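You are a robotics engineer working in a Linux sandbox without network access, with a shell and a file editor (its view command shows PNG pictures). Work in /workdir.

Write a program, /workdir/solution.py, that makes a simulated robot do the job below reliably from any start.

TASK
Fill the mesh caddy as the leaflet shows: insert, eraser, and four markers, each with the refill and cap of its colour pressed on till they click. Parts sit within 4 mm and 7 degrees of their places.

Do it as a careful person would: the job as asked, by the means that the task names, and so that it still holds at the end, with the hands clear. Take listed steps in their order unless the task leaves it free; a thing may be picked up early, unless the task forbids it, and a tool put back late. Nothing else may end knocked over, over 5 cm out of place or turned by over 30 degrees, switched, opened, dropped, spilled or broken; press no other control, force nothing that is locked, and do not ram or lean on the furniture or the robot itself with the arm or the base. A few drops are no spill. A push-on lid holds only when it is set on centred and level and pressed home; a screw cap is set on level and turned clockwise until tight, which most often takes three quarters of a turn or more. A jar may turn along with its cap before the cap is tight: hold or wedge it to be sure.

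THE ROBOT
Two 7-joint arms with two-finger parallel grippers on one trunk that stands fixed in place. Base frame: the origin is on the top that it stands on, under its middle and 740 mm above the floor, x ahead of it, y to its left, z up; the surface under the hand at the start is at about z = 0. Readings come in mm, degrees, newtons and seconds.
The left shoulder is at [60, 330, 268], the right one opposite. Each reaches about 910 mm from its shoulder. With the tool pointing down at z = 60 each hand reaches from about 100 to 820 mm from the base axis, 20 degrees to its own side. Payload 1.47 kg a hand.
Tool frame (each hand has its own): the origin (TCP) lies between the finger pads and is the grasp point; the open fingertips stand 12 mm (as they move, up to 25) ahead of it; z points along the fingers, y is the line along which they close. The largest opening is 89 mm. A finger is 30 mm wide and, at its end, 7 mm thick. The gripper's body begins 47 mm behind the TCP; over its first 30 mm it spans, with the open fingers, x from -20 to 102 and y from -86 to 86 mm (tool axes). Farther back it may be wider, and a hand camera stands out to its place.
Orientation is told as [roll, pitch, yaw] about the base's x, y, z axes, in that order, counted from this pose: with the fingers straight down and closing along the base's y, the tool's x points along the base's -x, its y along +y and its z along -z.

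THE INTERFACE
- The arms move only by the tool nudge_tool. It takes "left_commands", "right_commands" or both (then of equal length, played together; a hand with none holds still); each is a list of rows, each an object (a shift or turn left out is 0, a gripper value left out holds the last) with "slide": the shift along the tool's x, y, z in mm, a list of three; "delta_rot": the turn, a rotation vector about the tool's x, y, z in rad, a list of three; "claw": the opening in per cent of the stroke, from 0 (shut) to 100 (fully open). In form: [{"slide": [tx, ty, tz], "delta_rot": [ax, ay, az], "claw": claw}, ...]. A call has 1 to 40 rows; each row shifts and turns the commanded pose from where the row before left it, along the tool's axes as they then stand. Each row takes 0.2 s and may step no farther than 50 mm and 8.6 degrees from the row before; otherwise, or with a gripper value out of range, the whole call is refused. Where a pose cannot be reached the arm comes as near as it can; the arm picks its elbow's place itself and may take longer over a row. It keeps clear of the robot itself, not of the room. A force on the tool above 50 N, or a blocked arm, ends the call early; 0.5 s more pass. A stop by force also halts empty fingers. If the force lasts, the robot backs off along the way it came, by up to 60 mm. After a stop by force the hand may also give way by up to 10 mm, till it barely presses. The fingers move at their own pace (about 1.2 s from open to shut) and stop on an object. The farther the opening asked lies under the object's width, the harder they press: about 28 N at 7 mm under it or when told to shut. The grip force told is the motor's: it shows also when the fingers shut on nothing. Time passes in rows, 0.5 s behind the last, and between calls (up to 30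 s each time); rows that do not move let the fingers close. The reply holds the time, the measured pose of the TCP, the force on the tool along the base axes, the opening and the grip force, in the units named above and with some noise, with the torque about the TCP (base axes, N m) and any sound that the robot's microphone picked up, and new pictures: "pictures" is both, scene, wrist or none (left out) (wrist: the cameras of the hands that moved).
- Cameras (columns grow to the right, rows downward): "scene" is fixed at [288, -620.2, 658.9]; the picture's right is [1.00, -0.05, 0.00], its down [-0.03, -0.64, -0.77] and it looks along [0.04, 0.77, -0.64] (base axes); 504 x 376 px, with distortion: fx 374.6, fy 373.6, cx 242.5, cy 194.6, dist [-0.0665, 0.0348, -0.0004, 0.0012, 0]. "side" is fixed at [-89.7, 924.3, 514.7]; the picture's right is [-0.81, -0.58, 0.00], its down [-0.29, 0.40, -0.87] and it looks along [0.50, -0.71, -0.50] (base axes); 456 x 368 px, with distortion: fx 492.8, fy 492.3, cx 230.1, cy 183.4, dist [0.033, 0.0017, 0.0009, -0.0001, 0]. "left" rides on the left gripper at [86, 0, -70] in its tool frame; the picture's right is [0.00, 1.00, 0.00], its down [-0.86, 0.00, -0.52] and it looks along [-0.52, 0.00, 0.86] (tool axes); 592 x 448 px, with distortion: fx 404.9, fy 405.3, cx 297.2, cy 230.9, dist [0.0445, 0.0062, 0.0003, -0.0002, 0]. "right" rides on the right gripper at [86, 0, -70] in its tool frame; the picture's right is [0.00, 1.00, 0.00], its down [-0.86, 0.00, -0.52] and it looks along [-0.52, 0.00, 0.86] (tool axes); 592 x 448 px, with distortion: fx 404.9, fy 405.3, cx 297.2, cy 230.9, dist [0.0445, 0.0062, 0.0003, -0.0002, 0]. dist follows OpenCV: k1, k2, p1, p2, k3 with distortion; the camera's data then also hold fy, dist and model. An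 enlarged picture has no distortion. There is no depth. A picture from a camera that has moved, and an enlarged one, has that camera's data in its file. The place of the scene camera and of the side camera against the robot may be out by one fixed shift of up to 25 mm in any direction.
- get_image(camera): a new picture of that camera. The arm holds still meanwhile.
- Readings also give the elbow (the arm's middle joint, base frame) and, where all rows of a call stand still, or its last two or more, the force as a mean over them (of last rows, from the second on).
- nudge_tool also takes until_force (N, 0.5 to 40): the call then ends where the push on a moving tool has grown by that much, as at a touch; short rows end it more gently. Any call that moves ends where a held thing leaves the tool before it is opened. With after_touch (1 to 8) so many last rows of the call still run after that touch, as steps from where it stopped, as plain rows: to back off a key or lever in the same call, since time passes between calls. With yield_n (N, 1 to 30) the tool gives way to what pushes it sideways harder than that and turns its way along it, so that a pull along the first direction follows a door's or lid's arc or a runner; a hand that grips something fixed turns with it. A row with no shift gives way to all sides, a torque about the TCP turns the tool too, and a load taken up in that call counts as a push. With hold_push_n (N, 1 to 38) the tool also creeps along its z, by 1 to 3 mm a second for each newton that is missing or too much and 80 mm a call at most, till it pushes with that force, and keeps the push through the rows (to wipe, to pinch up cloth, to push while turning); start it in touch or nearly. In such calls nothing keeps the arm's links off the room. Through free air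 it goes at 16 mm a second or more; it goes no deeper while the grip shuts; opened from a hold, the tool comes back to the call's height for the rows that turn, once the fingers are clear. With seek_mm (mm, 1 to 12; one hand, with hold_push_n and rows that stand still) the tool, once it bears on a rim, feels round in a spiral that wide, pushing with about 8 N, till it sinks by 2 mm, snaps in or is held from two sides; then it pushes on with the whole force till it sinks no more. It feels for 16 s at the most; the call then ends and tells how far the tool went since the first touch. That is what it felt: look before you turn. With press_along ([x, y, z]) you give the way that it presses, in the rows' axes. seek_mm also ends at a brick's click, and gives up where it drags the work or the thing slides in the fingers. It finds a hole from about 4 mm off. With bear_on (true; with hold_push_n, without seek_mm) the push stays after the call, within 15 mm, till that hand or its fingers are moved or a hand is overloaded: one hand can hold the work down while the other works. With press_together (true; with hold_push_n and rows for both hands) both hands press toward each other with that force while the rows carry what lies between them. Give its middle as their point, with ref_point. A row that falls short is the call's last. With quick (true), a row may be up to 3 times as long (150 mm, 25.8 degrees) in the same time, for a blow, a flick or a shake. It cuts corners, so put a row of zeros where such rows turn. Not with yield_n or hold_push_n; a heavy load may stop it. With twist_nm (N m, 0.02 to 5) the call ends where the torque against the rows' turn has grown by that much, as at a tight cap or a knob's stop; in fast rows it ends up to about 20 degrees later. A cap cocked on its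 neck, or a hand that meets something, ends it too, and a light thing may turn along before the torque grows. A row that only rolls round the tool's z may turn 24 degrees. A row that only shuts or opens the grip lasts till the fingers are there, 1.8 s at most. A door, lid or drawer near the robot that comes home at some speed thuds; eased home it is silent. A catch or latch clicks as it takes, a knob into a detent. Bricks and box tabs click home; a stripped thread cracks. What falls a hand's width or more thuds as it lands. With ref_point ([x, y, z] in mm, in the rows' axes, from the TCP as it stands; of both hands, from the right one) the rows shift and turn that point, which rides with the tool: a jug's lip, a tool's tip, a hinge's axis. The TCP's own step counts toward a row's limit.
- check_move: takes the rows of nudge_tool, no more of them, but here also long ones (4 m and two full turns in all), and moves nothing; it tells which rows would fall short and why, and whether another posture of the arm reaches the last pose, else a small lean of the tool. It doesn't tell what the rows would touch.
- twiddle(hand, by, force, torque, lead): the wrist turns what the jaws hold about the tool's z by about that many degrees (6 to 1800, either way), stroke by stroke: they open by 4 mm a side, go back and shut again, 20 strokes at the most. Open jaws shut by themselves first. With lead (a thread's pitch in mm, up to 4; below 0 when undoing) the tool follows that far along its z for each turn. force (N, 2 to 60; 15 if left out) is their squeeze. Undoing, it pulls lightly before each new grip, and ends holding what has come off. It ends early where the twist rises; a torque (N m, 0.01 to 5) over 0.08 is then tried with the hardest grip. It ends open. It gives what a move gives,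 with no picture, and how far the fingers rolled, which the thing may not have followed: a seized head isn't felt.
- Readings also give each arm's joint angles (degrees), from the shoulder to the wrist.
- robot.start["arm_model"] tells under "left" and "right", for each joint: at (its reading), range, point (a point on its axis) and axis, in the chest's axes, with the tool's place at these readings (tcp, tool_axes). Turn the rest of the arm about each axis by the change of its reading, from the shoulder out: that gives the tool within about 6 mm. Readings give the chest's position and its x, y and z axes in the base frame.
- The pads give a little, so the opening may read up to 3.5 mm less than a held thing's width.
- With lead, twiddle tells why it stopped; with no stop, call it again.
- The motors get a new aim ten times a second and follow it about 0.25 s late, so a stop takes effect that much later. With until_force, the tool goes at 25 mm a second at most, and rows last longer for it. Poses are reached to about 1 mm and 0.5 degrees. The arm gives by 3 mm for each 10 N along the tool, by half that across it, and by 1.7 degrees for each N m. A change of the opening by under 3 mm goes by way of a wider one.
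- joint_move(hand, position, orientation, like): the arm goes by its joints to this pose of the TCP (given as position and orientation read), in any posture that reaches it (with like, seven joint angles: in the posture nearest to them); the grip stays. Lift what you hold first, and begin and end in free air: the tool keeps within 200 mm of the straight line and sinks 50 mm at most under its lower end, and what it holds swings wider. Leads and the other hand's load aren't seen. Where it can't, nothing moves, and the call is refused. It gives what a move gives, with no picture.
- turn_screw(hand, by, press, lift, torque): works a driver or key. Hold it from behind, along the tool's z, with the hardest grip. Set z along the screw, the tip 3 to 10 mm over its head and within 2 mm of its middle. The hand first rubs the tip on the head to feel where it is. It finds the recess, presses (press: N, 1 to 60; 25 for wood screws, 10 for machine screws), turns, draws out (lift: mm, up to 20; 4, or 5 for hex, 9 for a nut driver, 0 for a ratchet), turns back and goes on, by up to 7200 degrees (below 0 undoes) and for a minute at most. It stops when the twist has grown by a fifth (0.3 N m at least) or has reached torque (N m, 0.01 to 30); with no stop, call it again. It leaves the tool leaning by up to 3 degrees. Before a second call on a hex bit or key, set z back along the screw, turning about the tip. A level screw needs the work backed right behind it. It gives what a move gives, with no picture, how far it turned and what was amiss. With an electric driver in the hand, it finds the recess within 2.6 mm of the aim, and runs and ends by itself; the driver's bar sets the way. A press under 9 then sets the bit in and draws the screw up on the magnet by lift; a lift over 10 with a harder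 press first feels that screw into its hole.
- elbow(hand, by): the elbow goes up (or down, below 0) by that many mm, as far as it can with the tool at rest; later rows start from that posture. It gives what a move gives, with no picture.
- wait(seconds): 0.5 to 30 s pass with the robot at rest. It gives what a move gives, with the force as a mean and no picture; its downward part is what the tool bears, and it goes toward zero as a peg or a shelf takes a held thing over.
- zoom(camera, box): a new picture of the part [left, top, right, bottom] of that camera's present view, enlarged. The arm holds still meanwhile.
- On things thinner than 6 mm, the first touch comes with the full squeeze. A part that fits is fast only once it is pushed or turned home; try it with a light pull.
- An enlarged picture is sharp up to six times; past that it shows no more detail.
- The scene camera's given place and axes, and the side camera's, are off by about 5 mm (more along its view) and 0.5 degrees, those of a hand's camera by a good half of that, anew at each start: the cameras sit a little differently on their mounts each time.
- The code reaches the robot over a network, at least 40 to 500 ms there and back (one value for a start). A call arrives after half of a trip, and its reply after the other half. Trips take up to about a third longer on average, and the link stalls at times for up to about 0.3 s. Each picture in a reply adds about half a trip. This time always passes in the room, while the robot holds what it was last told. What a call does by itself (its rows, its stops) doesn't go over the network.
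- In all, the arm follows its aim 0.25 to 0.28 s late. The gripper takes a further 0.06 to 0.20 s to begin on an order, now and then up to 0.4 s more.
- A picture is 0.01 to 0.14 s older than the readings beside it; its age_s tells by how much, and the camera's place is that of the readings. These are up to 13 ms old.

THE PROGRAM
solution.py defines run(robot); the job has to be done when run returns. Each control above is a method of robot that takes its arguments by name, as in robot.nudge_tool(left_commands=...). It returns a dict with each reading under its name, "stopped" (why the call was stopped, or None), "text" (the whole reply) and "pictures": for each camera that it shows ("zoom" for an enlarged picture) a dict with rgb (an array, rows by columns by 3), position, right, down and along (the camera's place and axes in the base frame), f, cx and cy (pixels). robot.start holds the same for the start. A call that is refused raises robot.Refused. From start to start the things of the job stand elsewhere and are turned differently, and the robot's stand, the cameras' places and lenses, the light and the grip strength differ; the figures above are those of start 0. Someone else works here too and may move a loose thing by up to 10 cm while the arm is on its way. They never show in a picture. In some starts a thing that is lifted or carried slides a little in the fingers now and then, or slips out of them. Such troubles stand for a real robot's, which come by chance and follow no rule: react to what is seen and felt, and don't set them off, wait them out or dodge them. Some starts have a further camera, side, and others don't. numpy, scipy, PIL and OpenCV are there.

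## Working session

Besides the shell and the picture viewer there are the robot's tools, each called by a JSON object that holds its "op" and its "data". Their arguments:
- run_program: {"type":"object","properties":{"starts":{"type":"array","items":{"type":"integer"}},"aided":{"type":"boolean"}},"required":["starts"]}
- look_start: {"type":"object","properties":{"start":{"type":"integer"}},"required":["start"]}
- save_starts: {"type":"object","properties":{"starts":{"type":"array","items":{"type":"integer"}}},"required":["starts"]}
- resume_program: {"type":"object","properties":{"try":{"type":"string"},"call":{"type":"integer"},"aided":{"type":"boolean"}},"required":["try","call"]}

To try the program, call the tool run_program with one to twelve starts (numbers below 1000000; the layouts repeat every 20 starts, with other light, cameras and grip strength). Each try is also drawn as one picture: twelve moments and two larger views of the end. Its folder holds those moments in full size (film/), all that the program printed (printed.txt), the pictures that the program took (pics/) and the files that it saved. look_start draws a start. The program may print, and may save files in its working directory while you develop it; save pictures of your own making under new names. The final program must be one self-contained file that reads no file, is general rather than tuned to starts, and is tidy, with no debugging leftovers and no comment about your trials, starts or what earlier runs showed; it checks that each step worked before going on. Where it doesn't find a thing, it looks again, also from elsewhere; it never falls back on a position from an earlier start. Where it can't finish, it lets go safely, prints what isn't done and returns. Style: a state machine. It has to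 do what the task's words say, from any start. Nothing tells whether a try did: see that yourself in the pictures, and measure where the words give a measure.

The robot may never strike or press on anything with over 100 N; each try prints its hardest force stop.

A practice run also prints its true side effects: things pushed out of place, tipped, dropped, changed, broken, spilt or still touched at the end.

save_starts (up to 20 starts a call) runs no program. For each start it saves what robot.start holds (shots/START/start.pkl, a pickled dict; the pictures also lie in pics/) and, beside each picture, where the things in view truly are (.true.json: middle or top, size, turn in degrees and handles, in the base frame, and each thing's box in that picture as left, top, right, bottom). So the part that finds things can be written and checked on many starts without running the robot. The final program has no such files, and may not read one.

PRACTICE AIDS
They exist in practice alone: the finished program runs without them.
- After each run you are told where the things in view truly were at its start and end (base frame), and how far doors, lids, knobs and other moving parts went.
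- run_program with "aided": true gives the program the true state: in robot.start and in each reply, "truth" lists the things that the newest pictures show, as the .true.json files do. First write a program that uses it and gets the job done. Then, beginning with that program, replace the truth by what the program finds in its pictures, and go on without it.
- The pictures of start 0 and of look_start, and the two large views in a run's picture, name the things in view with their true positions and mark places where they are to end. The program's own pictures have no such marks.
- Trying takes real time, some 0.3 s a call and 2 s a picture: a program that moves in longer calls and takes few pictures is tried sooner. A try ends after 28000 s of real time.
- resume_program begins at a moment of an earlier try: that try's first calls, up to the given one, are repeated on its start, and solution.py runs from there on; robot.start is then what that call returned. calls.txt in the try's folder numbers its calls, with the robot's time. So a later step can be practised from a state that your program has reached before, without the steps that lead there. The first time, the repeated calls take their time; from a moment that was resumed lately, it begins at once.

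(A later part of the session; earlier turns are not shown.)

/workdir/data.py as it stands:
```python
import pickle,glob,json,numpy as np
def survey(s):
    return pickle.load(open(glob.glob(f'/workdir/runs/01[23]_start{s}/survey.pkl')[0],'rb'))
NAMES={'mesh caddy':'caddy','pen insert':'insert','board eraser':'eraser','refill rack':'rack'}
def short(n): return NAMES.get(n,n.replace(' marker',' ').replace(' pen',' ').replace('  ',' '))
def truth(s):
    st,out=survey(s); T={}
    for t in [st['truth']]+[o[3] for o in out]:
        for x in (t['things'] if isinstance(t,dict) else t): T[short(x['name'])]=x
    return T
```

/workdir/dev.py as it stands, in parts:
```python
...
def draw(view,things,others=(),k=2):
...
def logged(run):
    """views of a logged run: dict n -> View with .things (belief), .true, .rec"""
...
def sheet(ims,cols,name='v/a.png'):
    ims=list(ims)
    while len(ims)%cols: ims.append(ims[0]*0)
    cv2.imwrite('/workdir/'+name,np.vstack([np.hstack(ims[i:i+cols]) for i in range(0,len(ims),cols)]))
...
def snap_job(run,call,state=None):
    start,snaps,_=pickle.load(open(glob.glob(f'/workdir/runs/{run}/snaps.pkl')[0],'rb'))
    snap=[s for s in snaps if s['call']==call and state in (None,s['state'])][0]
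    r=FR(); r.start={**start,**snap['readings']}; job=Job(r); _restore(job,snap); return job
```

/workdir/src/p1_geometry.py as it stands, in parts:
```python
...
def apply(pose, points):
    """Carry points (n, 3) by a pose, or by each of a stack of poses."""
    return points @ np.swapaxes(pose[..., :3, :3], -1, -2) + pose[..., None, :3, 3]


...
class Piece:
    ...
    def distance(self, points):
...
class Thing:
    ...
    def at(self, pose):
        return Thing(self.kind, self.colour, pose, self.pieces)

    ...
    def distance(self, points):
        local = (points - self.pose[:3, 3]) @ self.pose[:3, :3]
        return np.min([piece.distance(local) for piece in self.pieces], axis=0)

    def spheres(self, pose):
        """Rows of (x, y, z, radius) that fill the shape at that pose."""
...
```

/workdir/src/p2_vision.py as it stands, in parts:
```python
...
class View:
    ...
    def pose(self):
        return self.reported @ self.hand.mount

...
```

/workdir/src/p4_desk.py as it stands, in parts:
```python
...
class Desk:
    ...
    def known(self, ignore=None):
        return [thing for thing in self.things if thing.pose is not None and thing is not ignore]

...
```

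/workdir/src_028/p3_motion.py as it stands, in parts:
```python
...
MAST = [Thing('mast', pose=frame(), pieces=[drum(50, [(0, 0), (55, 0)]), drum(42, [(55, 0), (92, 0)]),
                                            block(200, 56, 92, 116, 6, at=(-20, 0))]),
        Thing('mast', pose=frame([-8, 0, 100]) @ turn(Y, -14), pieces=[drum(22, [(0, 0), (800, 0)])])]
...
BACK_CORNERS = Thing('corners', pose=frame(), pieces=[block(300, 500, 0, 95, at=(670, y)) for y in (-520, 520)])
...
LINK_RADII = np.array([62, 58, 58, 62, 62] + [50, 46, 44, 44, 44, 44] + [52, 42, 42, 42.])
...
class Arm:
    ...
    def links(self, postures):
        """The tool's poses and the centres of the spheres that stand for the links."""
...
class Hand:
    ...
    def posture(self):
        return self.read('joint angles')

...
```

```bash
cd /workdir; sed -n 26,120p runs/029_start208/log.txt | cut -c1-190; cat > t26.py <<'E'
from dev import *
run=sys.argv[1]; V=logged(run); ims=[]
for n in map(int,sys.argv[3:]):
    v=V[n]; ims.append(cv2.resize(draw(v,list(v.things.values()),k=2),None,fx=.55,fy=.55,interpolation=cv2.INTER_AREA))
ims=[cv2.resize(i,(ims[0].shape[1],ims[0].shape[0])) for i in ims]
sheet(ims,int(sys.argv[2]))
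E
OMP_NUM_THREADS=1 python3 t26.py 029_start208 2 142 143 154 155
```

```text
    settle [0.0,0.0,-0.2]
#79 t=119.8 r=154 lift insert right w=45.9 F=[-0.1,-0.5,-0.6] lean=-15
#81 t=123.3 r=159 carry insert right w=45.9 F=[0.6,-1.1,0.7]
    DROP insert f=0.75 at [388.0,-305.0,179.0]
  TROUBLE injected drop
#84 t=129.2 r=165 recover insert right w=0.0 F=[1.4,-1.0,-0.1]
#84 t=129.2 r=165 choose insert right w=0.0 F=[1.4,-1.0,-0.1]
#84 t=129.2 r=165 revisit insert right w=0.0 F=[1.4,-1.0,-0.1]
    v19 refine insert [0.14,1.00] [393.8,-199.9,30.0] ERR[-5.2,23.1,-37.0] yaw -16.7 tilt 90
  TROUBLE the insert is not in the caddy
#91 t=138.6 r=175 recover insert right w=89.1 F=[0.3,0.6,0.3]
#91 t=138.6 r=175 survey insert right w=89.1 F=[0.3,0.6,0.3]
    v20 review moved red refill ERR[2.9,1.6,-0.2] tilt 0.0/6 -> ERR[-1.8,-4.0,-0.2] tilt 0.0/6
    search 6 unknown ['insert']
    #113 ODD joint_move 8.2s from [69.0,-49.0,2.0,143.0,-19.0,79.0,74.0] like [73.0,-65.0,0.0,149.0,-11.0,92.0,72.0] got [69.0,-65.0,2.0,150.0,-10.0,91.0,70.0]
    search 10 unknown ['insert']
    #128 ODD joint_move 10.8s from [-71.0,-60.0,-2.0,149.0,14.0,91.0,-71.0] like [34.0,2.0,0.0,92.0,6.0,94.0,-146.0] got [26.0,3.0,7.0,92.0,5.0,94.0,-146.0]
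    #140 ODD joint_move 2.4s from [-10.0,-8.0,-2.0,98.0,-2.0,88.0,-122.0] like [34.0,2.0,0.0,92.0,6.0,94.0,-146.0] got [14.0,2.0,20.0,92.0,5.0,94.0,-146.0]
    search 16 unknown ['insert']
    find_fallen insert views=8 q=0.66 ('[399.0,-226.0,71.0]', 'ERR[0.1,-3.4,3.7] yaw 0.2 tilt 90')
    search 16 unknown []
#148 t=231.8 r=358 choose insert right w=89.1 F=[0.4,-0.3,0.8]
#148 t=231.8 r=358 examine insert right w=89.1 F=[0.4,-0.3,0.8]
    #149 ODD joint_move 18.8s from [-60.0,-49.0,0.0,149.0,26.0,56.0,-73.0] like [-90.0,-10.0,0.0,110.0,0.0,80.0,-65.0] got [-86.0,-10.0,-4.0,110.0,-0.0,80.0,-65.0]
    find_fallen insert views=4 q=0.82 ('[399.0,-224.0,67.0]', 'ERR[-0.3,-1.0,-0.0] yaw 0.2 tilt 90')
    v39 located insert stray=True [399.0,-224.0,67.0] up=[0.0,-1.0,0.0] ERR[-0.3,-1.0,-0.0] yaw 0.2 tilt 90
#163 t=269.3 r=411 choose insert right w=89.1 F=[0.0,0.0,-0.8]
#163 t=269.3 r=447 approach insert right w=89.1 F=[0.0,0.0,-0.8]
    #164 ODD joint_move 23.7s from [-22.0,-21.0,-0.0,144.0,33.0,78.0,157.0] like [15.0,-3.0,0.0,123.0,3.0,80.0,7.0] got [6.0,-3.0,9.0,123.0,3.0,80.0,7.0]
    v41 review moved red refill ERR[-1.8,-4.0,-0.2] tilt 0.0/6 -> ERR[-1.7,-2.8,-0.2] tilt 0.0/6
#171 t=299.8 r=465 grip insert right w=61.9 F=[-1.2,0.8,0.3]
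    settle [0.0,0.2,0.3]
#178 t=309.7 r=473 lift insert right w=51.9 F=[0.2,0.2,1.2] lean=70
#180 t=312.9 r=477 put_down insert right w=51.9 F=[0.6,0.7,-0.7]
    settle [-0.3,-0.2,-0.1]
#189 t=334.1 r=497 choose insert right w=62.3 F=[-0.8,0.1,0.1]
#189 t=334.1 r=497 examine insert right w=62.3 F=[-0.8,0.1,0.1]
    find_fallen insert views=4 q=0.78 ('[242.0,-322.0,75.0]', 'ERR[0.0,-0.7,-0.2] yaw 5.0 tilt 90')
    v45 located insert stray=True [242.0,-322.0,75.0] up=[-1.0,0.0,-0.0] ERR[0.0,-0.7,-0.2] yaw 5.0 tilt 90
#203 t=352.1 r=520 choose insert right w=88.4 F=[0.2,0.4,-0.3]
#203 t=352.1 r=522 approach insert right w=88.4 F=[0.2,0.4,-0.3]
    #204 ODD joint_move 10.0s from [66.0,0.0,10.0,140.0,-28.0,102.0,141.0] like [18.0,-12.0,8.0,146.0,-65.0,35.0,50.0] got [18.0,-12.0,8.0,146.0,-65.0,36.0,50.0]
    REFUSED joint_move it found no way there; nothing moved [223.0,-341.0,301.0] [-74.0,-36.0,0.0,154.0,-142.0,-88.0,-130.0]
    TEXT right hand would fall short: row 2, 3, 4, 5, 6, 7, 8, 9, 10 (row 2: the arm would meet the robot's body; short by 19.0 mm and 0.0 degrees; another posture of the arm reaches the las
    REFUSED joint_move it found no way there; nothing moved [200.0,-353.0,271.0] [-54.0,-24.0,-24.0,156.0,-150.0,-83.0,-129.0]
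    TEXT right hand would fall short: row 2, 3, 4, 5, 6, 7, 8, 9, 10 (row 2: the arm would meet the robot's body; short by 19.0 mm and 0.0 degrees; another posture of the arm reaches the las
    REFUSED joint_move it found no way there; nothing moved [190.0,-331.0,328.0] [-58.0,-44.0,-17.0,153.0,-148.0,-90.0,-124.0]
    TEXT right hand would fall short: row 2, 3, 4, 5, 6, 7, 8, 9, 10 (row 2: the arm would meet the robot's body; short by 19.0 mm and 0.0 degrees; another posture of the arm reaches the las
  TROUBLE the right arm finds no way to the work
#215 t=373.0 r=532 recover insert right w=88.4 F=[-0.6,-0.6,0.0]
#215 t=373.0 r=532 choose insert right w=88.4 F=[-0.6,-0.6,0.0]
#215 t=373.0 r=532 examine insert right w=88.4 F=[-0.6,-0.6,0.0]
    find_fallen insert views=4 q=0.78 ('[242.0,-322.0,75.0]', 'ERR[-0.1,-1.1,0.1] yaw 78.7 tilt 90')
    v49 located insert stray=True [242.0,-322.0,75.0] up=[-1.0,-0.0,0.0] ERR[-0.1,-1.1,0.1] yaw 78.7 tilt 90
#229 t=390.9 r=565 choose insert right w=88.4 F=[0.7,0.3,-0.6]
#229 t=390.9 r=568 approach insert right w=88.4 F=[0.7,0.3,-0.6]
    #230 ODD joint_move 11.8s from [-73.0,-18.0,-2.0,150.0,22.0,101.0,156.0] like [27.0,-20.0,0.0,129.0,-15.0,114.0,-20.0] got [27.0,-20.0,-1.0,128.0,-15.0,114.0,-20.0]
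#237 t=411.2 r=577 grip insert right w=56.2 F=[0.2,-0.5,-0.3]
    settle [-0.3,0.3,0.3]
#242 t=418.7 r=581 lift insert right w=46.1 F=[-1.0,0.2,0.1] lean=45
#244 t=422.3 r=583 put_down insert right w=46.1 F=[0.1,0.0,-0.7]
    settle [0.5,-0.0,-0.3]
#259 t=448.0 r=602 choose insert right w=56.3 F=[0.4,0.2,0.4]
#259 t=448.0 r=602 examine insert right w=56.3 F=[0.4,0.2,0.4]
    find_fallen insert views=4 q=0.95 ('[419.0,382.0,26.0]', 'ERR[0.2,-1.4,-0.0] yaw -0.3 tilt 0')
    v55 located insert stray=False [419.0,382.0,26.0] up=[-0.0,0.0,1.0] ERR[0.3,-1.4,0.0] yaw -0.3 tilt 0
#274 t=470.9 r=626 choose insert right w=88.7 F=[-0.3,0.4,-0.7]
#274 t=470.9 r=630 calibrate insert left w=88.7 F=[0.0,0.3,-0.1]
    #275 ODD joint_move 8.6s from [60.0,45.0,3.0,64.0,7.0,59.0,-148.0] like [22.0,17.0,-1.0,66.0,1.0,42.0,-147.0] got [20.0,17.0,1.0,66.0,0.0,42.0,-147.0]
    #276 ODD joint_move 1.9s from [20.0,17.0,1.0,66.0,0.0,42.0,-147.0] like [-28.0,-1.0,-2.0,81.0,-1.0,49.0,-142.0] got [-10.0,-2.0,-20.0,81.0,-2.0,49.0,-142.0]
    v61 review moved green barrel ERR[1.5,-2.4,0.2] tilt 90.0/90 -> ERR[-0.6,-0.4,0.2] tilt 90.0/90
    v61 gone ['insert']
    v61 review moved red barrel ERR[-1.9,0.7,0.3] tilt 90.0/90 -> ERR[0.6,-2.0,0.3] tilt 90.0/90
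    mount left [-1.63,-2.25,2.05,-0.16,0.17,-0.19] ERR[0.2,-0.0,-0.0] yaw -0.3 tilt 0
#307 t=519.7 r=659 choose insert left w=88.7 F=[-0.3,0.8,0.2]
#307 t=519.7 r=660 measure insert left w=88.7 F=[-0.3,0.8,0.2]
    v64 refine caddy [0.88,1.00] [399.2,-166.7,22.7] ERR[0.2,0.3,0.7] yaw 0.3 tilt 0
#316 t=534.1 r=670 approach insert left w=88.7 F=[-1.0,-0.6,0.7]
    v65 review moved red barrel ERR[0.6,-2.0,0.3] tilt 90.0/90 -> ERR[-0.7,0.9,0.3] tilt 90.0/90
    v66 refine insert [0.98,1.00] [419.3,383.4,26.0] ERR[0.3,0.4,-0.0] yaw -0.4 tilt 0
#324 t=546.8 r=677 grip insert left w=55.9 F=[0.3,-1.2,0.7]
    settle [-0.3,-0.0,-0.3]
#328 t=553.8 r=680 lift insert left w=45.9 F=[-0.2,0.7,1.4] lean=-15
    #330 nudge_tool t=557.8 stopped=stopped in row 6 (left hand): the held thing left the tool; the commanded pose is now the measured one heard=thud
  TROUBLE a move of the left hand ended early
#330 t=557.8 r=683 recover insert left w=0.0 F=[0.1,0.4,-0.2]
#330 t=557.8 r=683 choose insert left w=0.0 F=[0.1,0.4,-0.2]
#330 t=557.8 r=683 revisit insert left w=0.0 F=[0.1,0.4,-0.2]
    v68 review moved green cap ERR[0.2,-1.4,-0.5] tilt 0.0/0 -> ERR[0.0,0.2,-0.5] tilt 0.0/0
    v68 refine insert [0.42,1.00] [393.8,-198.7,30.0] ERR[-29.2,-573.7,4.0] yaw -52.7 tilt 0
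  TROUBLE the insert is not in the caddy
#341 t=572.8 r=694 recover insert left w=89.0 F=[-0.7,-0.9,-1.1]
#341 t=572.8 r=694 survey insert left w=89.0 F=[-0.7,-0.9,-1.1]
    search 6 unknown []
#363 t=602.6 r=721 choose insert left w=89.0 F=[0.4,0.4,-0.4]
```

View /workdir/v/a.png

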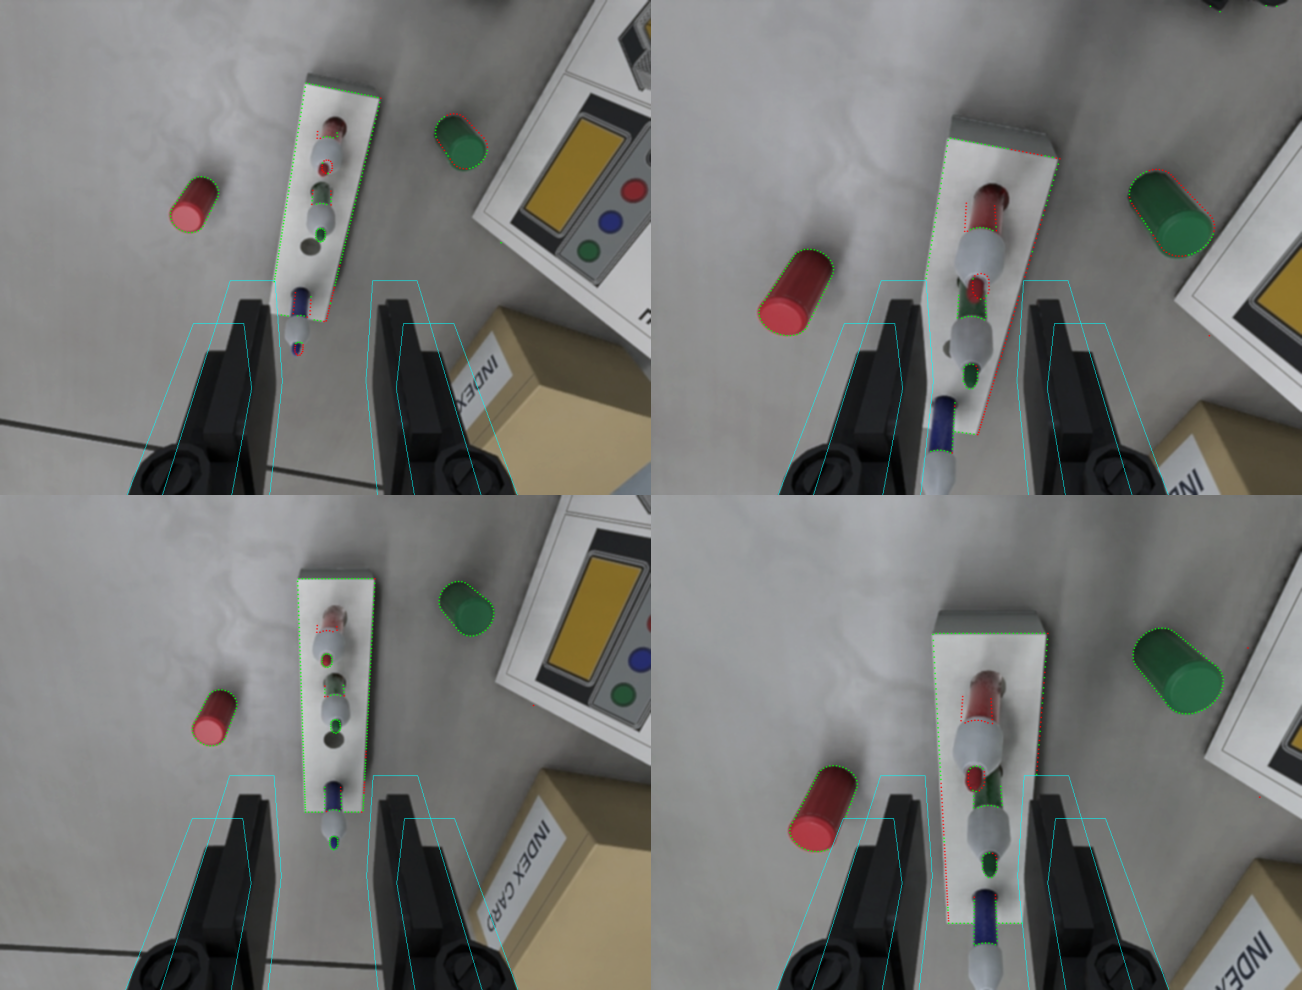

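```bash
cd /workdir; for f in runs/02*/log.txt; do awk -v f=$(basename $(dirname $f)) '/^#/{s=$4" "$5" "$6} /left the tool/{print f, s} /is not in the fingers/{print f, s, "notinfingers"}' $f; done; echo; grep -h "find_fallen" runs/029_*/log.txt | sed 's/ *find_fallen//; s/views=/v/' | cut -c1-110 | sort | awk '{print}' | head -90
```

```text
020_start5 lift insert left
022_start1 lift insert right
022_start1 lift eraser left
024_start1 lift insert right
024_start1 align insert right notinfingers
025_start30 lift black cap
027_start101 carry insert right
027_start112 carry insert right
027_start112 lift black cap
027_start112 lift blue cap notinfingers
027_start112 carry blue cap
027_start114 lower insert right
027_start114 lower insert right notinfingers
029_start208 lift insert left

 black barrel v16 q=0.21 ('[412.0,-289.0,37.0]', 'ERR[150.7,-313.3,-67.3] tilt 95.9/0')
 black barrel v16 q=0.28 ('[418.0,-278.0,17.0]', 'ERR[156.7,-301.5,-87.0] tilt 83.9/0')
 black barrel v16 q=0.29 ('[327.0,-25.0,42.0]', 'ERR[-6.2,44.1,-61.9] tilt 119.5/0')
 black barrel v16 q=0.29 ('[334.0,-19.0,62.0]', 'ERR[1.0,49.6,-42.0] tilt 118.3/0')
 black barrel v16 q=0.30 ('[328.0,-24.0,46.0]', 'ERR[-5.5,44.8,-58.3] tilt 132.6/0')
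 black barrel v16 q=0.30 ('[353.0,193.0,10.0]', 'ERR[92.3,169.4,-94.0] tilt 89.1/0')
 black barrel v16 q=0.36 ('[314.0,-20.0,50.0]', 'ERR[-19.4,49.2,-54.4] tilt 89.4/0')
 black barrel v16 q=0.36 ('[423.0,-174.0,35.0]', 'ERR[162.1,-198.5,-69.0] tilt 103.8/0')
 black barrel v16 q=0.37 ('[277.0,70.0,48.0]', 'ERR[15.6,46.0,-56.0] tilt 48.0/0')
 black barrel v16 q=0.46 ('[321.0,-20.0,49.0]', 'ERR[-11.5,48.6,-54.6] tilt 90.7/0')
 black barrel v16 q=0.46 ('[330.0,-8.0,38.0]', 'ERR[-2.6,61.0,-65.9] tilt 60.6/0')
 black barrel v16 q=0.70 ('[249.0,55.0,36.0]', 'ERR[-11.9,30.7,-68.0] tilt 113.4/0')
 black barrel v16 q=0.71 ('[278.0,71.0,34.0]', 'ERR[17.4,47.4,-69.6] tilt 133.3/0')
 black barrel v4 q=0.17 ('[231.0,-17.0,65.0]', 'ERR[-29.7,-40.6,-38.8] tilt 61.4/0')
 black barrel v4 q=0.19 ('[266.0,98.0,24.0]', 'ERR[-66.8,167.4,-79.6] tilt 117.1/0')
 black barrel v4 q=0.23 ('[214.0,9.0,24.0]', 'ERR[-46.7,-14.6,-80.4] tilt 73.2/0')
 black barrel v4 q=0.70 ('[332.0,-68.0,96.0]', 'ERR[-0.8,0.9,-8.0] tilt 179.5/0')
 black barrel v4 q=0.71 ('[305.0,-15.0,21.0]', 'ERR[0.7,0.9,0.3] tilt 81.7/82')
 black barrel v4 q=0.81 ('[413.0,459.0,11.0]', 'ERR[0.8,-0.2,-0.1] tilt 90.0/90')
 black cap v4 q=0.12 ('[285.0,101.0,39.0]', 'ERR[18.0,-45.5,28.0] tilt 61.2/90')
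 black cap v4 q=0.80 ('[242.0,-141.0,12.0]', 'ERR[0.4,-0.6,0.5] tilt 89.8/90')
 black refill v16 q=0.29 ('[296.0,-167.0,20.0]', 'ERR[12.1,-27.7,-27.0] tilt 65.4/0')
 black refill v16 q=0.30 ('[294.0,-166.0,51.0]', 'ERR[10.3,-26.6,4.0] tilt 73.5/0')
 black refill v16 q=0.32 ('[393.0,-299.0,36.0]', 'ERR[108.5,-160.2,-11.0] tilt 89.7/0')
 black refill v16 q=0.33 ('[294.0,-165.0,55.0]', 'ERR[10.1,-26.3,7.5] tilt 71.9/0')
 black refill v16 q=0.33 ('[294.0,-165.0,56.0]', 'ERR[9.9,-26.2,8.6] tilt 70.8/0')
 black refill v16 q=0.33 ('[342.0,-282.0,36.0]', 'ERR[57.9,-143.1,-10.9] tilt 87.1/0')
 black refill v16 q=0.35 ('[297.0,-168.0,22.0]', 'ERR[12.5,-28.7,-24.5] tilt 66.5/0')
 black refill v4 q=0.11 ('[380.0,78.0,56.0]', 'ERR[-120.0,9.3,48.1] tilt 58.2/88')
 black refill v4 q=0.18 ('[410.0,90.0,26.0]', 'ERR[-18.2,61.9,-76.9] tilt 56.8/0')
 black refill v4 q=0.23 ('[313.0,-99.0,48.0]', 'ERR[4.0,4.6,0.9] tilt 8.4/0')
 black refill v4 q=0.60 ('[309.0,-104.0,48.0]', 'ERR[0.3,-0.4,0.6] tilt 0.1/0')
 black refill v4 q=0.65 ('[500.0,70.0,8.0]', 'ERR[-0.2,0.9,0.4] tilt 87.7/88')
 blue barrel v4 q=0.76 ('[338.0,-60.0,11.0]', 'ERR[0.8,-1.1,0.2] tilt 90.3/90')
 blue barrel v4 q=0.79 ('[229.0,10.0,11.0]', 'ERR[1.2,0.3,-0.4] tilt 90.1/90')
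 blue cap v4 q=0.91 ('[243.0,-1.0,11.0]', 'ERR[0.6,0.1,0.4] tilt 90.0/90')
 blue cap v4 q=0.97 ('[317.0,152.0,11.0]', 'ERR[-0.5,-0.1,0.3] tilt 89.6/90')
 blue refill v16 q=0.70 ('[382.0,101.0,104.0]', 'ERR[-0.7,-0.9,1.1] tilt 0.8/0')
 blue refill v16 q=0.91 ('[322.0,51.0,24.0]', 'ERR[0.2,-0.5,1.9] tilt 72.9/74')
 blue refill v4 q=0.53 ('[453.0,3.0,47.0]', 'ERR[-0.7,1.2,-0.1] tilt 0.1/0')
 blue refill v4 q=0.56 ('[453.0,3.0,47.0]', 'ERR[-0.9,1.2,0.1] tilt 0.1/0')
 blue refill v4 q=0.57 ('[453.0,3.0,47.0]', 'ERR[-0.6,1.1,0.2] tilt 0.2/0')
 blue refill v4 q=0.57 ('[453.0,3.0,47.0]', 'ERR[-0.8,0.9,0.5] tilt 0.4/0')
 blue refill v4 q=0.58 ('[453.0,3.0,47.0]', 'ERR[-0.7,1.2,0.0] tilt 0.1/0')
 blue refill v4 q=0.58 ('[453.0,3.0,47.0]', 'ERR[-0.7,1.2,0.0] tilt 0.2/0')
 blue refill v4 q=0.58 ('[453.0,3.0,47.0]', 'ERR[-0.8,1.1,0.1] tilt 0.2/0')
 blue refill v4 q=0.61 ('[383.0,101.0,103.0]', 'ERR[-0.0,-1.0,0.1] tilt 0.3/0')
 blue refill v4 q=0.80 ('[322.0,51.0,23.0]', 'ERR[0.1,-0.9,0.5] tilt 74.0/74')
 eraser v16 q=0.83 ('[395.0,14.0,24.0]', 'ERR[-0.0,-0.2,-1.2] yaw 0.5 tilt 90')
 eraser v16 q=0.96 ('[495.0,-16.0,20.0]', 'ERR[-0.4,1.1,3.5] yaw -0.3 tilt 180')
 eraser v4 q=0.54 ('[260.0,179.0,55.0]', 'ERR[2.1,-0.0,-0.4] yaw 21.6 tilt 90')
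 eraser v4 q=0.55 ('[260.0,179.0,54.0]', 'ERR[2.1,-0.3,-0.6] yaw 37.2 tilt 90')
 eraser v4 q=0.55 ('[260.0,179.0,55.0]', 'ERR[2.0,0.1,-0.1] yaw -0.2 tilt 90')
 eraser v4 q=0.55 ('[260.0,179.0,55.0]', 'ERR[2.2,-0.1,-0.4] yaw -10.7 tilt 90')
 eraser v4 q=0.65 ('[401.0,219.0,55.0]', 'ERR[0.4,-0.9,-0.4] yaw 25.7 tilt 90')
 eraser v4 q=0.71 ('[495.0,-16.0,17.0]', 'ERR[0.1,1.3,0.7] yaw -0.2 tilt 180')
 eraser v4 q=0.73 ('[395.0,13.0,25.0]', 'ERR[-0.3,-0.7,0.1] yaw 0.5 tilt 90')
 eraser v4 q=0.75 ('[495.0,-16.0,17.0]', 'ERR[-0.1,1.3,1.2] yaw -0.3 tilt 180')
 eraser v4 q=0.80 ('[495.0,-16.0,17.0]', 'ERR[-0.2,1.2,0.9] yaw -0.2 tilt 180')
 eraser v4 q=0.80 ('[495.0,-16.0,17.0]', 'ERR[-0.2,1.2,1.0] yaw -0.2 tilt 180')
 eraser v4 q=0.89 ('[414.0,444.0,16.0]', 'ERR[0.6,-0.9,0.0] yaw -0.8 tilt 0')
 eraser v4 q=0.91 ('[240.0,239.0,16.0]', 'ERR[-0.2,-1.1,-0.1] yaw -0.4 tilt 0')
 eraser v4 q=0.94 ('[437.0,160.0,16.0]', 'ERR[-0.1,0.0,0.2] yaw 0.2 tilt 0')
 green barrel v4 q=0.74 ('[487.0,176.0,11.0]', 'ERR[0.1,-0.2,-0.3] tilt 90.2/90')
 green cap v16 q=0.94 ('[297.0,38.0,16.0]', 'ERR[0.4,-0.1,1.3] tilt 87.0/89')
 green cap v4 q=0.92 ('[297.0,38.0,16.0]', 'ERR[0.5,-0.3,0.9] tilt 89.0/89')
 green cap v4 q=0.93 ('[184.0,93.0,12.0]', 'ERR[0.4,1.1,0.8] tilt 90.6/90')
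 green cap v4 q=0.99 ('[401.0,220.0,21.0]', 'ERR[0.8,-1.2,-1.9] tilt 179.9/0')
 green refill v4 q=0.48 ('[255.0,46.0,8.0]', 'ERR[-0.7,1.1,0.7] tilt 88.1/88')
 green refill v4 q=0.73 ('[432.0,-119.0,8.0]', 'ERR[0.8,0.6,0.1] tilt 87.5/88')
 insert v4 q=0.61 ('[453.0,-137.0,23.0]', 'ERR[0.2,-0.4,-0.2] yaw -0.1 tilt 90')
 insert v4 q=0.76 ('[235.0,-41.0,23.0]', 'ERR[0.8,1.0,0.1] yaw 0.1 tilt 90')
 insert v4 q=0.77 ('[422.0,-360.0,75.0]', 'ERR[0.6,1.1,-0.1] yaw 76.1 tilt 90')
 insert v4 q=0.78 ('[242.0,-322.0,75.0]', 'ERR[-0.1,-1.1,0.1] yaw 78.7 tilt 90')
 insert v4 q=0.78 ('[242.0,-322.0,75.0]', 'ERR[0.0,-0.7,-0.2] yaw 5.0 tilt 90')
 insert v4 q=0.79 ('[421.0,-98.0,23.0]', 'ERR[0.6,-0.8,0.1] yaw -0.3 tilt 90')
 insert v4 q=0.79 ('[478.0,-97.0,23.0]', 'ERR[-0.8,0.9,0.4] yaw -0.3 tilt 90')
 insert v4 q=0.82 ('[399.0,-224.0,67.0]', 'ERR[-0.3,-1.0,-0.0] yaw 0.2 tilt 90')
 insert v4 q=0.82 ('[419.0,-321.0,75.0]', 'ERR[-0.9,-0.7,0.3] yaw -38.2 tilt 90')
 insert v4 q=0.83 ('[239.0,-441.0,75.0]', 'ERR[-0.0,-0.5,0.0] yaw 31.3 tilt 90')
 insert v4 q=0.85 ('[240.0,-460.0,75.0]', 'ERR[0.2,-1.0,-0.1] yaw 52.1 tilt 90')
 insert v4 q=0.85 ('[419.0,-460.0,75.0]', 'ERR[0.3,1.2,-0.1] yaw -8.5 tilt 90')
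 insert v4 q=0.86 ('[258.0,-460.0,75.0]', 'ERR[-0.2,-0.7,-0.1] yaw -70.2 tilt 90')
 insert v4 q=0.86 ('[326.0,-72.0,37.0]', 'ERR[0.5,-0.2,0.5] yaw 0.4 tilt 100')
 insert v4 q=0.88 ('[241.0,-466.0,75.0]', 'ERR[0.5,-1.0,-0.1] yaw 31.3 tilt 90')
 insert v4 q=0.88 ('[398.0,-459.0,75.0]', 'ERR[-0.0,-0.0,-0.2] yaw -56.5 tilt 90')
 insert v4 q=0.89 ('[340.0,-143.0,32.0]', 'ERR[-0.1,-0.4,0.2] yaw -0.5 tilt 90')
 insert v4 q=0.92 ('[405.0,-9.0,26.0]', 'ERR[-0.6,-0.3,0.1] yaw 0.3 tilt 180')
 insert v4 q=0.94 ('[239.0,-440.0,26.0]', '')
 insert v4 q=0.94 ('[319.0,460.0,26.0]', 'ERR[-0.2,-0.4,-0.1] yaw 0.0 tilt 0')
```

```bash
cd /workdir; sed -n 22,130p runs/029_start219/log.txt | grep -v "review moved\|ODD\|settle" | cut -c1-190; echo ======; n=$(grep -n "DROP eraser" runs/029_start203/log.txt | cut -d: -f1); sed -n "$n,+75p" runs/029_start203/log.txt | grep -v "review moved\|ODD\|settle" | cut -c1-190
```

```text
#81 t=144.0 r=161 recover insert right w=0.0 F=[-0.2,0.0,-0.3]
#81 t=144.0 r=161 choose insert right w=0.0 F=[-0.2,0.0,-0.3]
#81 t=144.0 r=161 revisit insert right w=0.0 F=[-0.2,0.0,-0.3]
    v19 refine insert [0.21,1.00] [322.9,51.4,30.0] ERR[-97.1,148.4,7.0] yaw 32.3 tilt 90
  TROUBLE the insert is not in the caddy
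#88 t=154.6 r=172 recover insert right w=88.2 F=[0.6,0.5,0.7]
#88 t=154.6 r=172 survey insert right w=88.2 F=[0.6,0.5,0.7]
    search 6 unknown ['insert']
    search 10 unknown ['insert']
    search 16 unknown ['insert']
    find_fallen insert views=8 q=0.90 ('[420.0,-98.0,25.0]', 'ERR[-0.3,-1.5,1.6] yaw -0.3 tilt 90')
    search 16 unknown []
#145 t=264.1 r=360 choose insert right w=88.2 F=[0.4,0.0,0.0]
#145 t=264.1 r=360 examine insert right w=88.2 F=[0.4,0.0,0.0]
    find_fallen insert views=4 q=0.79 ('[421.0,-98.0,23.0]', 'ERR[0.6,-0.8,0.1] yaw -0.3 tilt 90')
    v39 located insert stray=True [421.0,-98.0,23.0] up=[-0.0,-1.0,0.01] ERR[0.6,-0.8,0.1] yaw -0.3 tilt 90
#159 t=313.0 r=412 choose insert right w=88.2 F=[0.2,0.1,0.1]
#159 t=313.0 r=423 approach insert right w=88.2 F=[0.2,0.1,0.1]
#167 t=336.2 r=438 grip insert right w=61.4 F=[-0.2,-0.9,0.5]
#172 t=345.2 r=443 lift insert right w=51.9 F=[-0.8,-0.2,0.5] lean=169
#174 t=349.3 r=448 put_down insert right w=51.9 F=[0.5,0.3,-0.6]
    #180 nudge_tool t=365.6 stopped=stopped in row 23 (right hand): the force on the tool changed by as much as was asked; the commanded pose now  heard=None
#183 t=370.6 r=470 choose insert right w=62.4 F=[0.8,0.1,-0.5]
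#183 t=370.6 r=470 examine insert right w=62.4 F=[0.8,0.1,-0.5]
    find_fallen insert views=4 q=0.88 ('[241.0,-466.0,75.0]', 'ERR[0.5,-1.0,-0.1] yaw 31.3 tilt 90')
    v45 located insert stray=True [241.0,-466.0,75.0] up=[-1.0,0.0,-0.0] ERR[0.5,-1.0,-0.1] yaw 31.3 tilt 90
#197 t=392.0 r=496 choose insert right w=88.9 F=[0.2,-0.2,-0.4]
#197 t=392.0 r=498 approach insert right w=88.9 F=[0.2,-0.2,-0.4]
#206 t=413.9 r=512 grip insert right w=55.9 F=[0.1,0.3,-0.4]
#213 t=424.9 r=518 lift insert right w=45.9 F=[0.2,0.3,0.0] lean=45
#215 t=428.9 r=522 put_down insert right w=45.9 F=[0.2,0.8,0.5]
    REFUSED joint_move it found no way there; nothing moved [290.0,-810.0,440.0] [-66.0,-17.0,-14.0,129.0,-87.0,-17.0,-21.0]
    REFUSED joint_move it found no way there; nothing moved [374.0,-785.0,408.0] [-52.0,-12.0,-16.0,127.0,-87.0,-13.0,-27.0]
    REFUSED joint_move it found no way there; nothing moved [302.0,-898.0,404.0] [-49.0,-4.0,-19.0,117.0,-66.0,13.0,22.0]
    REFUSED joint_move it found no way there; nothing moved [282.0,-928.0,321.0] [-46.0,6.0,-23.0,114.0,-67.0,19.0,20.0]
    REFUSED joint_move it found no way there; nothing moved [307.0,-812.0,293.0] [-59.0,-7.0,-16.0,133.0,-88.0,-9.0,-22.0]
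    REFUSED joint_move it found no way there; nothing moved [456.0,-853.0,322.0] [-20.0,16.0,-27.0,98.0,-44.0,43.0,66.0]
    REFUSED joint_move it found no way there; nothing moved [323.0,-908.0,388.0] [-37.0,2.0,-24.0,109.0,-58.0,31.0,34.0]
    REFUSED joint_move it found no way there; nothing moved [412.0,-853.0,245.0] [-27.0,13.0,-26.0,114.0,-58.0,26.0,35.0]
    REFUSED joint_move it found no way there; nothing moved [455.0,-896.0,449.0] [-32.0,9.0,-23.0,98.0,-59.0,20.0,37.0]
  TROUBLE the right arm finds no way to the work
#216 t=433.8 r=528 recover insert right w=45.9 F=[0.3,1.1,-2.0]
#216 t=433.8 r=528 put_down insert right w=45.9 F=[0.3,1.1,-2.0]
    #222 nudge_tool t=451.6 stopped=stopped in row 23 (right hand): the force on the tool changed by as much as was asked; the commanded pose now  heard=None
#225 t=456.8 r=545 choose insert right w=56.3 F=[-0.6,0.2,-0.6]
#225 t=456.8 r=545 examine insert right w=56.3 F=[-0.6,0.2,-0.6]
    find_fallen insert views=4 q=0.85 ('[240.0,-460.0,75.0]', 'ERR[0.2,-1.0,-0.1] yaw 52.1 tilt 90')
    v51 located insert stray=True [240.0,-460.0,75.0] up=[-1.0,-0.0,0.0] ERR[0.2,-1.0,-0.1] yaw 52.1 tilt 90
#241 t=481.7 r=574 choose insert right w=88.8 F=[-0.5,0.6,0.0]
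#241 t=481.7 r=580 approach insert right w=88.8 F=[-0.5,0.6,0.0]
#249 t=501.6 r=591 grip insert right w=56.2 F=[-0.5,0.6,-0.3]
#255 t=511.8 r=595 lift insert right w=45.9 F=[0.3,0.9,-0.8] lean=-45
#257 t=515.7 r=598 put_down insert right w=45.9 F=[0.0,0.5,-0.8]
    #260 nudge_tool t=525.5 stopped=stopped in row 22 (right hand): the force on the tool changed by as much as was asked; the commanded pose now  heard=None
  TROUBLE the right hand met something on its way down
#260 t=525.5 r=607 recover insert right w=45.9 F=[-0.1,0.6,0.8]
#261 t=527.3 r=608 put_down insert right w=45.9 F=[0.6,-0.2,-0.9]
    #264 nudge_tool t=533.5 stopped=stopped in row 21 (right hand): the force on the tool changed by as much as was asked; the commanded pose now  heard=None
  TROUBLE the right hand met something on its way down
#264 t=533.5 r=613 recover insert right w=45.9 F=[-0.1,-0.5,-0.3]
#265 t=535.2 r=614 put_down insert right w=45.9 F=[0.0,0.5,-0.6]
    #268 nudge_tool t=541.5 stopped=stopped in row 21 (right hand): the force on the tool changed by as much as was asked; the commanded pose now  heard=None
  TROUBLE the right hand met something on its way down
#268 t=541.5 r=619 recover insert right w=45.9 F=[-0.3,0.3,-0.2]
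#269 t=543.2 r=620 put_down insert right w=45.9 F=[-1.2,0.8,-1.0]
    #272 nudge_tool t=549.5 stopped=stopped in row 21 (right hand): the force on the tool changed by as much as was asked; the commanded pose now  heard=None
  TROUBLE the right hand met something on its way down
#272 t=549.5 r=625 recover insert right w=45.9 F=[-0.3,0.1,1.0]
#273 t=551.4 r=627 put_down insert right w=45.9 F=[-0.2,-0.5,-0.3]
    #276 nudge_tool t=557.7 stopped=stopped in row 21 (right hand): the force on the tool changed by as much as was asked; the commanded pose now  heard=None
  TROUBLE the right hand met something on its way down
#276 t=557.7 r=632 recover insert right w=45.9 F=[-0.7,1.1,-0.9]
#277 t=559.5 r=633 put_down insert right w=45.9 F=[-0.3,0.6,-0.8]
    #280 nudge_tool t=565.7 stopped=stopped in row 21 (right hand): the force on the tool changed by as much as was asked; the commanded pose now  heard=None
  TROUBLE the right hand met something on its way down
#280 t=565.7 r=638 give_up insert right w=45.9 F=[-0.3,0.3,-0.5]
#280 t=565.7 r=638 put_down insert right w=45.9 F=[-0.3,0.3,-0.5]
    #284 nudge_tool t=573.7 stopped=stopped in row 21 (right hand): the force on the tool changed by as much as was asked; the commanded pose now  heard=None
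  TROUBLE the right hand met something on its way down
    #285 nudge_tool t=575.0 stopped=stopped in row 2 (right hand): the force on the tool changed by as much as was asked; the commanded pose now l heard=None
======
    DROP eraser f=0.82 at [411.0,-5.0,172.0]
    #1552 nudge_tool t=2868.6 stopped=None heard=thud
  TROUBLE injected drop
#1553 t=2870.5 r=2609 recover eraser left w=0.0 F=[0.5,-0.4,-0.7]
#1553 t=2870.5 r=2609 choose eraser left w=0.0 F=[0.5,-0.4,-0.7]
#1553 t=2870.5 r=2609 revisit eraser left w=0.0 F=[0.5,-0.4,-0.7]
    v305 refine eraser [0.00,0.52] [381.4,-39.8,20.0] ERR[-113.6,-22.8,4.0] yaw -11.4 tilt 180
  TROUBLE the eraser is not in the caddy
#1564 t=2885.0 r=2618 recover eraser left w=88.9 F=[0.1,0.0,0.2]
#1564 t=2885.0 r=2618 survey eraser left w=88.9 F=[0.1,0.0,0.2]
    search 6 unknown ['eraser']
    search 10 unknown ['eraser']
    search 16 unknown ['eraser']
    find_fallen eraser views=16 q=0.96 ('[495.0,-16.0,20.0]', 'ERR[-0.4,1.1,3.5] yaw -0.3 tilt 180')
    search 16 unknown []
#1622 t=2983.4 r=2694 choose eraser left w=88.9 F=[0.1,-0.5,0.1]
#1622 t=2983.4 r=2694 examine eraser left w=88.9 F=[0.1,-0.5,0.1]
    find_fallen eraser views=4 q=0.71 ('[495.0,-16.0,17.0]', 'ERR[0.1,1.3,0.7] yaw -0.2 tilt 180')
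    v325 located eraser stray=True [495.0,-16.0,17.0] up=[0.0,-0.04,-1.0] ERR[0.1,1.3,0.7] yaw -0.2 tilt 180
#1637 t=3022.9 r=2716 choose eraser right w=88.2 F=[0.2,-0.5,-0.5]
#1637 t=3022.9 r=2722 approach eraser left w=88.9 F=[0.1,-0.3,-0.1]
#1649 t=3052.4 r=2737 grip eraser left w=59.9 F=[-0.8,0.4,0.6]
    #1650 nudge_tool t=3055.5 stopped=stopped in row 8 (left hand): the force on the tool changed by as much as was asked; the commanded pose now li heard=None
  TROUBLE the left hand met something on its way down
#1650 t=3055.5 r=2738 recover eraser left w=59.9 F=[0.2,-0.1,0.5]
#1652 t=3059.1 r=2741 choose eraser left w=59.9 F=[-0.1,-0.1,-0.5]
#1652 t=3059.1 r=2741 examine eraser left w=59.9 F=[-0.1,-0.1,-0.5]
    find_fallen eraser views=4 q=0.80 ('[495.0,-16.0,17.0]', 'ERR[-0.2,1.2,1.0] yaw -0.2 tilt 180')
    v331 located eraser stray=True [495.0,-16.0,17.0] up=[0.0,-0.01,-1.0] ERR[-0.2,1.2,1.0] yaw -0.2 tilt 180
#1673 t=3095.1 r=2764 choose eraser right w=88.2 F=[0.4,0.4,-0.6]
#1673 t=3095.1 r=2770 approach eraser left w=59.9 F=[0.8,0.6,0.0]
#1685 t=3123.1 r=2786 grip eraser left w=59.9 F=[-0.5,0.1,-0.1]
    #1692 nudge_tool t=3133.4 stopped=stopped in row 5 (left hand): the force on the tool changed by as much as was asked; the commanded pose now li heard=None
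  TROUBLE the fingers met something at the eraser
#1692 t=3133.4 r=2790 recover eraser left w=59.9 F=[0.2,-0.3,0.2]
#1694 t=3137.3 r=2792 choose eraser left w=59.9 F=[0.4,-0.2,0.0]
#1694 t=3137.3 r=2792 examine eraser left w=59.9 F=[0.4,-0.2,0.0]
    find_fallen eraser views=4 q=0.75 ('[495.0,-16.0,17.0]', 'ERR[-0.1,1.3,1.2] yaw -0.3 tilt 180')
    v337 located eraser stray=True [495.0,-16.0,17.0] up=[0.0,-0.04,-1.0] ERR[-0.1,1.3,1.2] yaw -0.3 tilt 180
#1714 t=3173.1 r=2815 choose eraser right w=88.2 F=[0.2,-0.4,0.2]
#1714 t=3173.1 r=2821 approach eraser left w=59.9 F=[0.4,-0.4,-0.6]
#1725 t=3202.2 r=2836 grip eraser left w=59.9 F=[0.2,0.5,0.4]
    #1728 nudge_tool t=3207.7 stopped=stopped in row 4 (left hand): the force on the tool changed by as much as was asked; the commanded pose now li heard=None
  TROUBLE the fingers met something at the eraser
#1728 t=3207.7 r=2839 recover eraser left w=59.9 F=[-0.6,-0.3,-0.7]
#1730 t=3211.3 r=2841 choose eraser left w=59.9 F=[-0.3,0.1,-0.4]
#1730 t=3211.3 r=2841 examine eraser left w=59.9 F=[-0.3,0.1,-0.4]
    find_fallen eraser views=4 q=0.80 ('[495.0,-16.0,17.0]', 'ERR[-0.2,1.2,0.9] yaw -0.2 tilt 180')
    v343 located eraser stray=True [495.0,-16.0,17.0] up=[0.0,-0.01,-1.0] ERR[-0.2,1.2,0.9] yaw -0.2 tilt 180
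#1751 t=3248.1 r=2863 choose eraser right w=88.2 F=[0.5,-0.1,-0.4]
#1751 t=3248.1 r=2868 approach eraser left w=59.9 F=[-0.4,0.2,0.4]
#1762 t=3276.0 r=2883 grip eraser left w=59.9 F=[0.7,0.2,0.1]
#1771 t=3289.2 r=2890 lift eraser left w=50.2 F=[0.3,0.3,0.2] lean=-135
#1773 t=3293.0 r=2894 put_down eraser left w=50.2 F=[0.3,-0.7,0.0]
    #1779 nudge_tool t=3309.4 stopped=stopped in row 23 (left hand): the force on the tool changed by as much as was asked; the commanded pose now l heard=None
#1782 t=3314.6 r=2909 choose eraser left w=60.5 F=[-1.1,1.1,-0.5]
#1782 t=3314.6 r=2909 examine eraser left w=60.5 F=[-1.1,1.1,-0.5]
    find_fallen eraser views=4 q=0.55 ('[260.0,179.0,55.0]', 'ERR[2.0,0.1,-0.1] yaw -0.2 tilt 90')
```

```bash
cd /workdir; cat > t27.py <<'E'
from dev import *
def rep(run,call,state):
    job=snap_job(run,call,state); h=job.hand; d=job.desk
    print(run,call,state,'tool',np.round(h.pose[:3,3]),'z',np.round(h.pose[:3,2],2),'x',np.round(h.pose[:3,0],2),'load',h.load and np.round(h.load.at(h.pose@h.hold).centre))
    sp=h.spheres(); P=apply(h.pose,sp[:,:3]); tools,links=h.arm.links(h.posture[None])
    for t in [*d.known(),*MAST,BACK_CORNERS,h.arm.column]:
        g=t.distance(P)-sp[:,3]; l=t.distance(links[0])-LINK_RADII
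        if g.min()<30 or (l.min()<30 and t.kind!='column'): print('   ',t.name,'gap',round(g.min(),1),'sphere',np.round(sp[g.argmin()]),'at',np.round(P[g.argmin()]),'links',round(l.min()))
    print('    lowest',np.round((P[:,2]-sp[:,3]).min()),np.round((links[0,:,2]-LINK_RADII).min()))
rep('029_start219',260,'recover'); rep('029_start203',1650,'recover'); rep('029_start203',1692,'recover'); rep('029_start203',1728,'recover')
E
OMP_NUM_THREADS=1 python3 t27.py 2>&1 | grep -v Warn; ls runs/029_start219/film; python3 - <<'E'
import cv2,numpy as np,glob
f=sorted(glob.glob('/workdir/runs/029_start219/film/*.png'))
a=[cv2.imread(x) for x in (f[-3],f[-2])]
print(a[0].shape)
cv2.imwrite('/workdir/v/a.png',np.hstack(a))
E
```

```text
029_start219 260 recover tool [ 497. -459.  111.] z [-0.7   0.   -0.71] x [ 0.71 -0.   -0.7 ] load [ 421. -459.   83.]
    corners gap -19.2 sphere [ 96.   0. -86.  29.] at [ 625. -460.  105.] links 91
    lowest 56.0 186.0
029_start203 1650 recover tool [486.  39.  46.] z [ 0.1  -0.7  -0.71] x [ 0.15 -0.7   0.7 ] load None
    leaflet gap 25.4 sphere [  0. -68. -55.   9.] at [547.  89.  82.] links 99
    eraser gap 4.6 sphere [-12. -34.  17.   4.] at [519.  41.  24.] links 134
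    lowest 20.0 122.0
029_start203 1692 recover tool [486.  39.  37.] z [ 0.12 -0.69 -0.71] x [ 0.12 -0.7   0.7 ] load None
    leaflet gap 22.2 sphere [-12. -34.  17.   4.] at [520.  41.  16.] links 98
    eraser gap 4.3 sphere [-12.  34.  17.   4.] at [454.  29.  16.] links 127
    lowest 12.0 112.0
029_start203 1728 recover tool [487.  39.  42.] z [ 0.09 -0.7  -0.71] x [ 0.15 -0.69  0.71] load None
    leaflet gap 22.3 sphere [  0. -68. -55.   9.] at [548.  88.  77.] links 96
    eraser gap 4.9 sphere [-12.  34.  17.   4.] at [453.  29.  23.] links 129
    lowest 16.0 116.0
00_0s.png
01_23s.png
02_62s.png
03_87s.png
04_111s.png
05_141s.png
06_180s.png
07_233s.png
08_306s.png
09_387s.png
10_492s.png
11_582s.png
(400, 640, 3)
```

View /workdir/v/a.png

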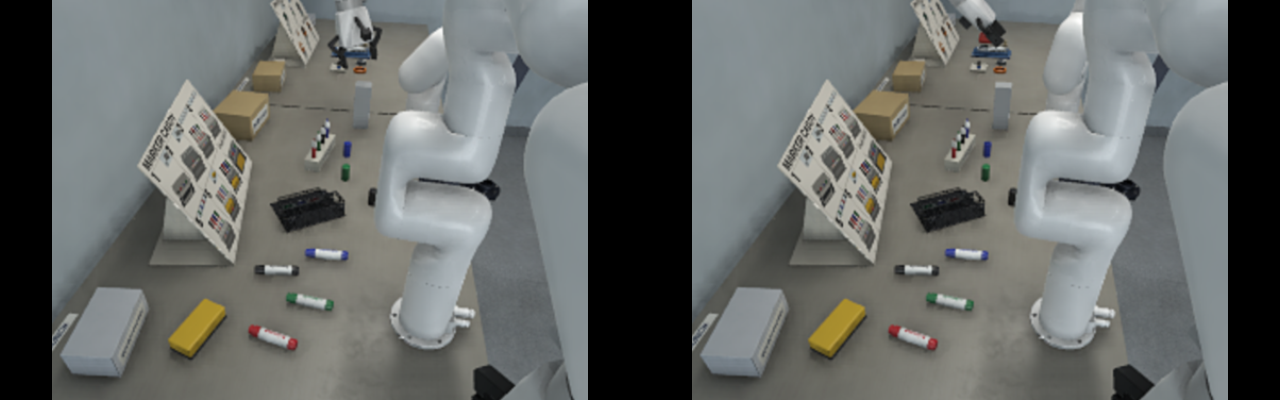

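```bash
cd /workdir; OMP_NUM_THREADS=1 python3 t26.py 029_start203 3 322 323 324 325 326 327
```

```text
(no output)
```

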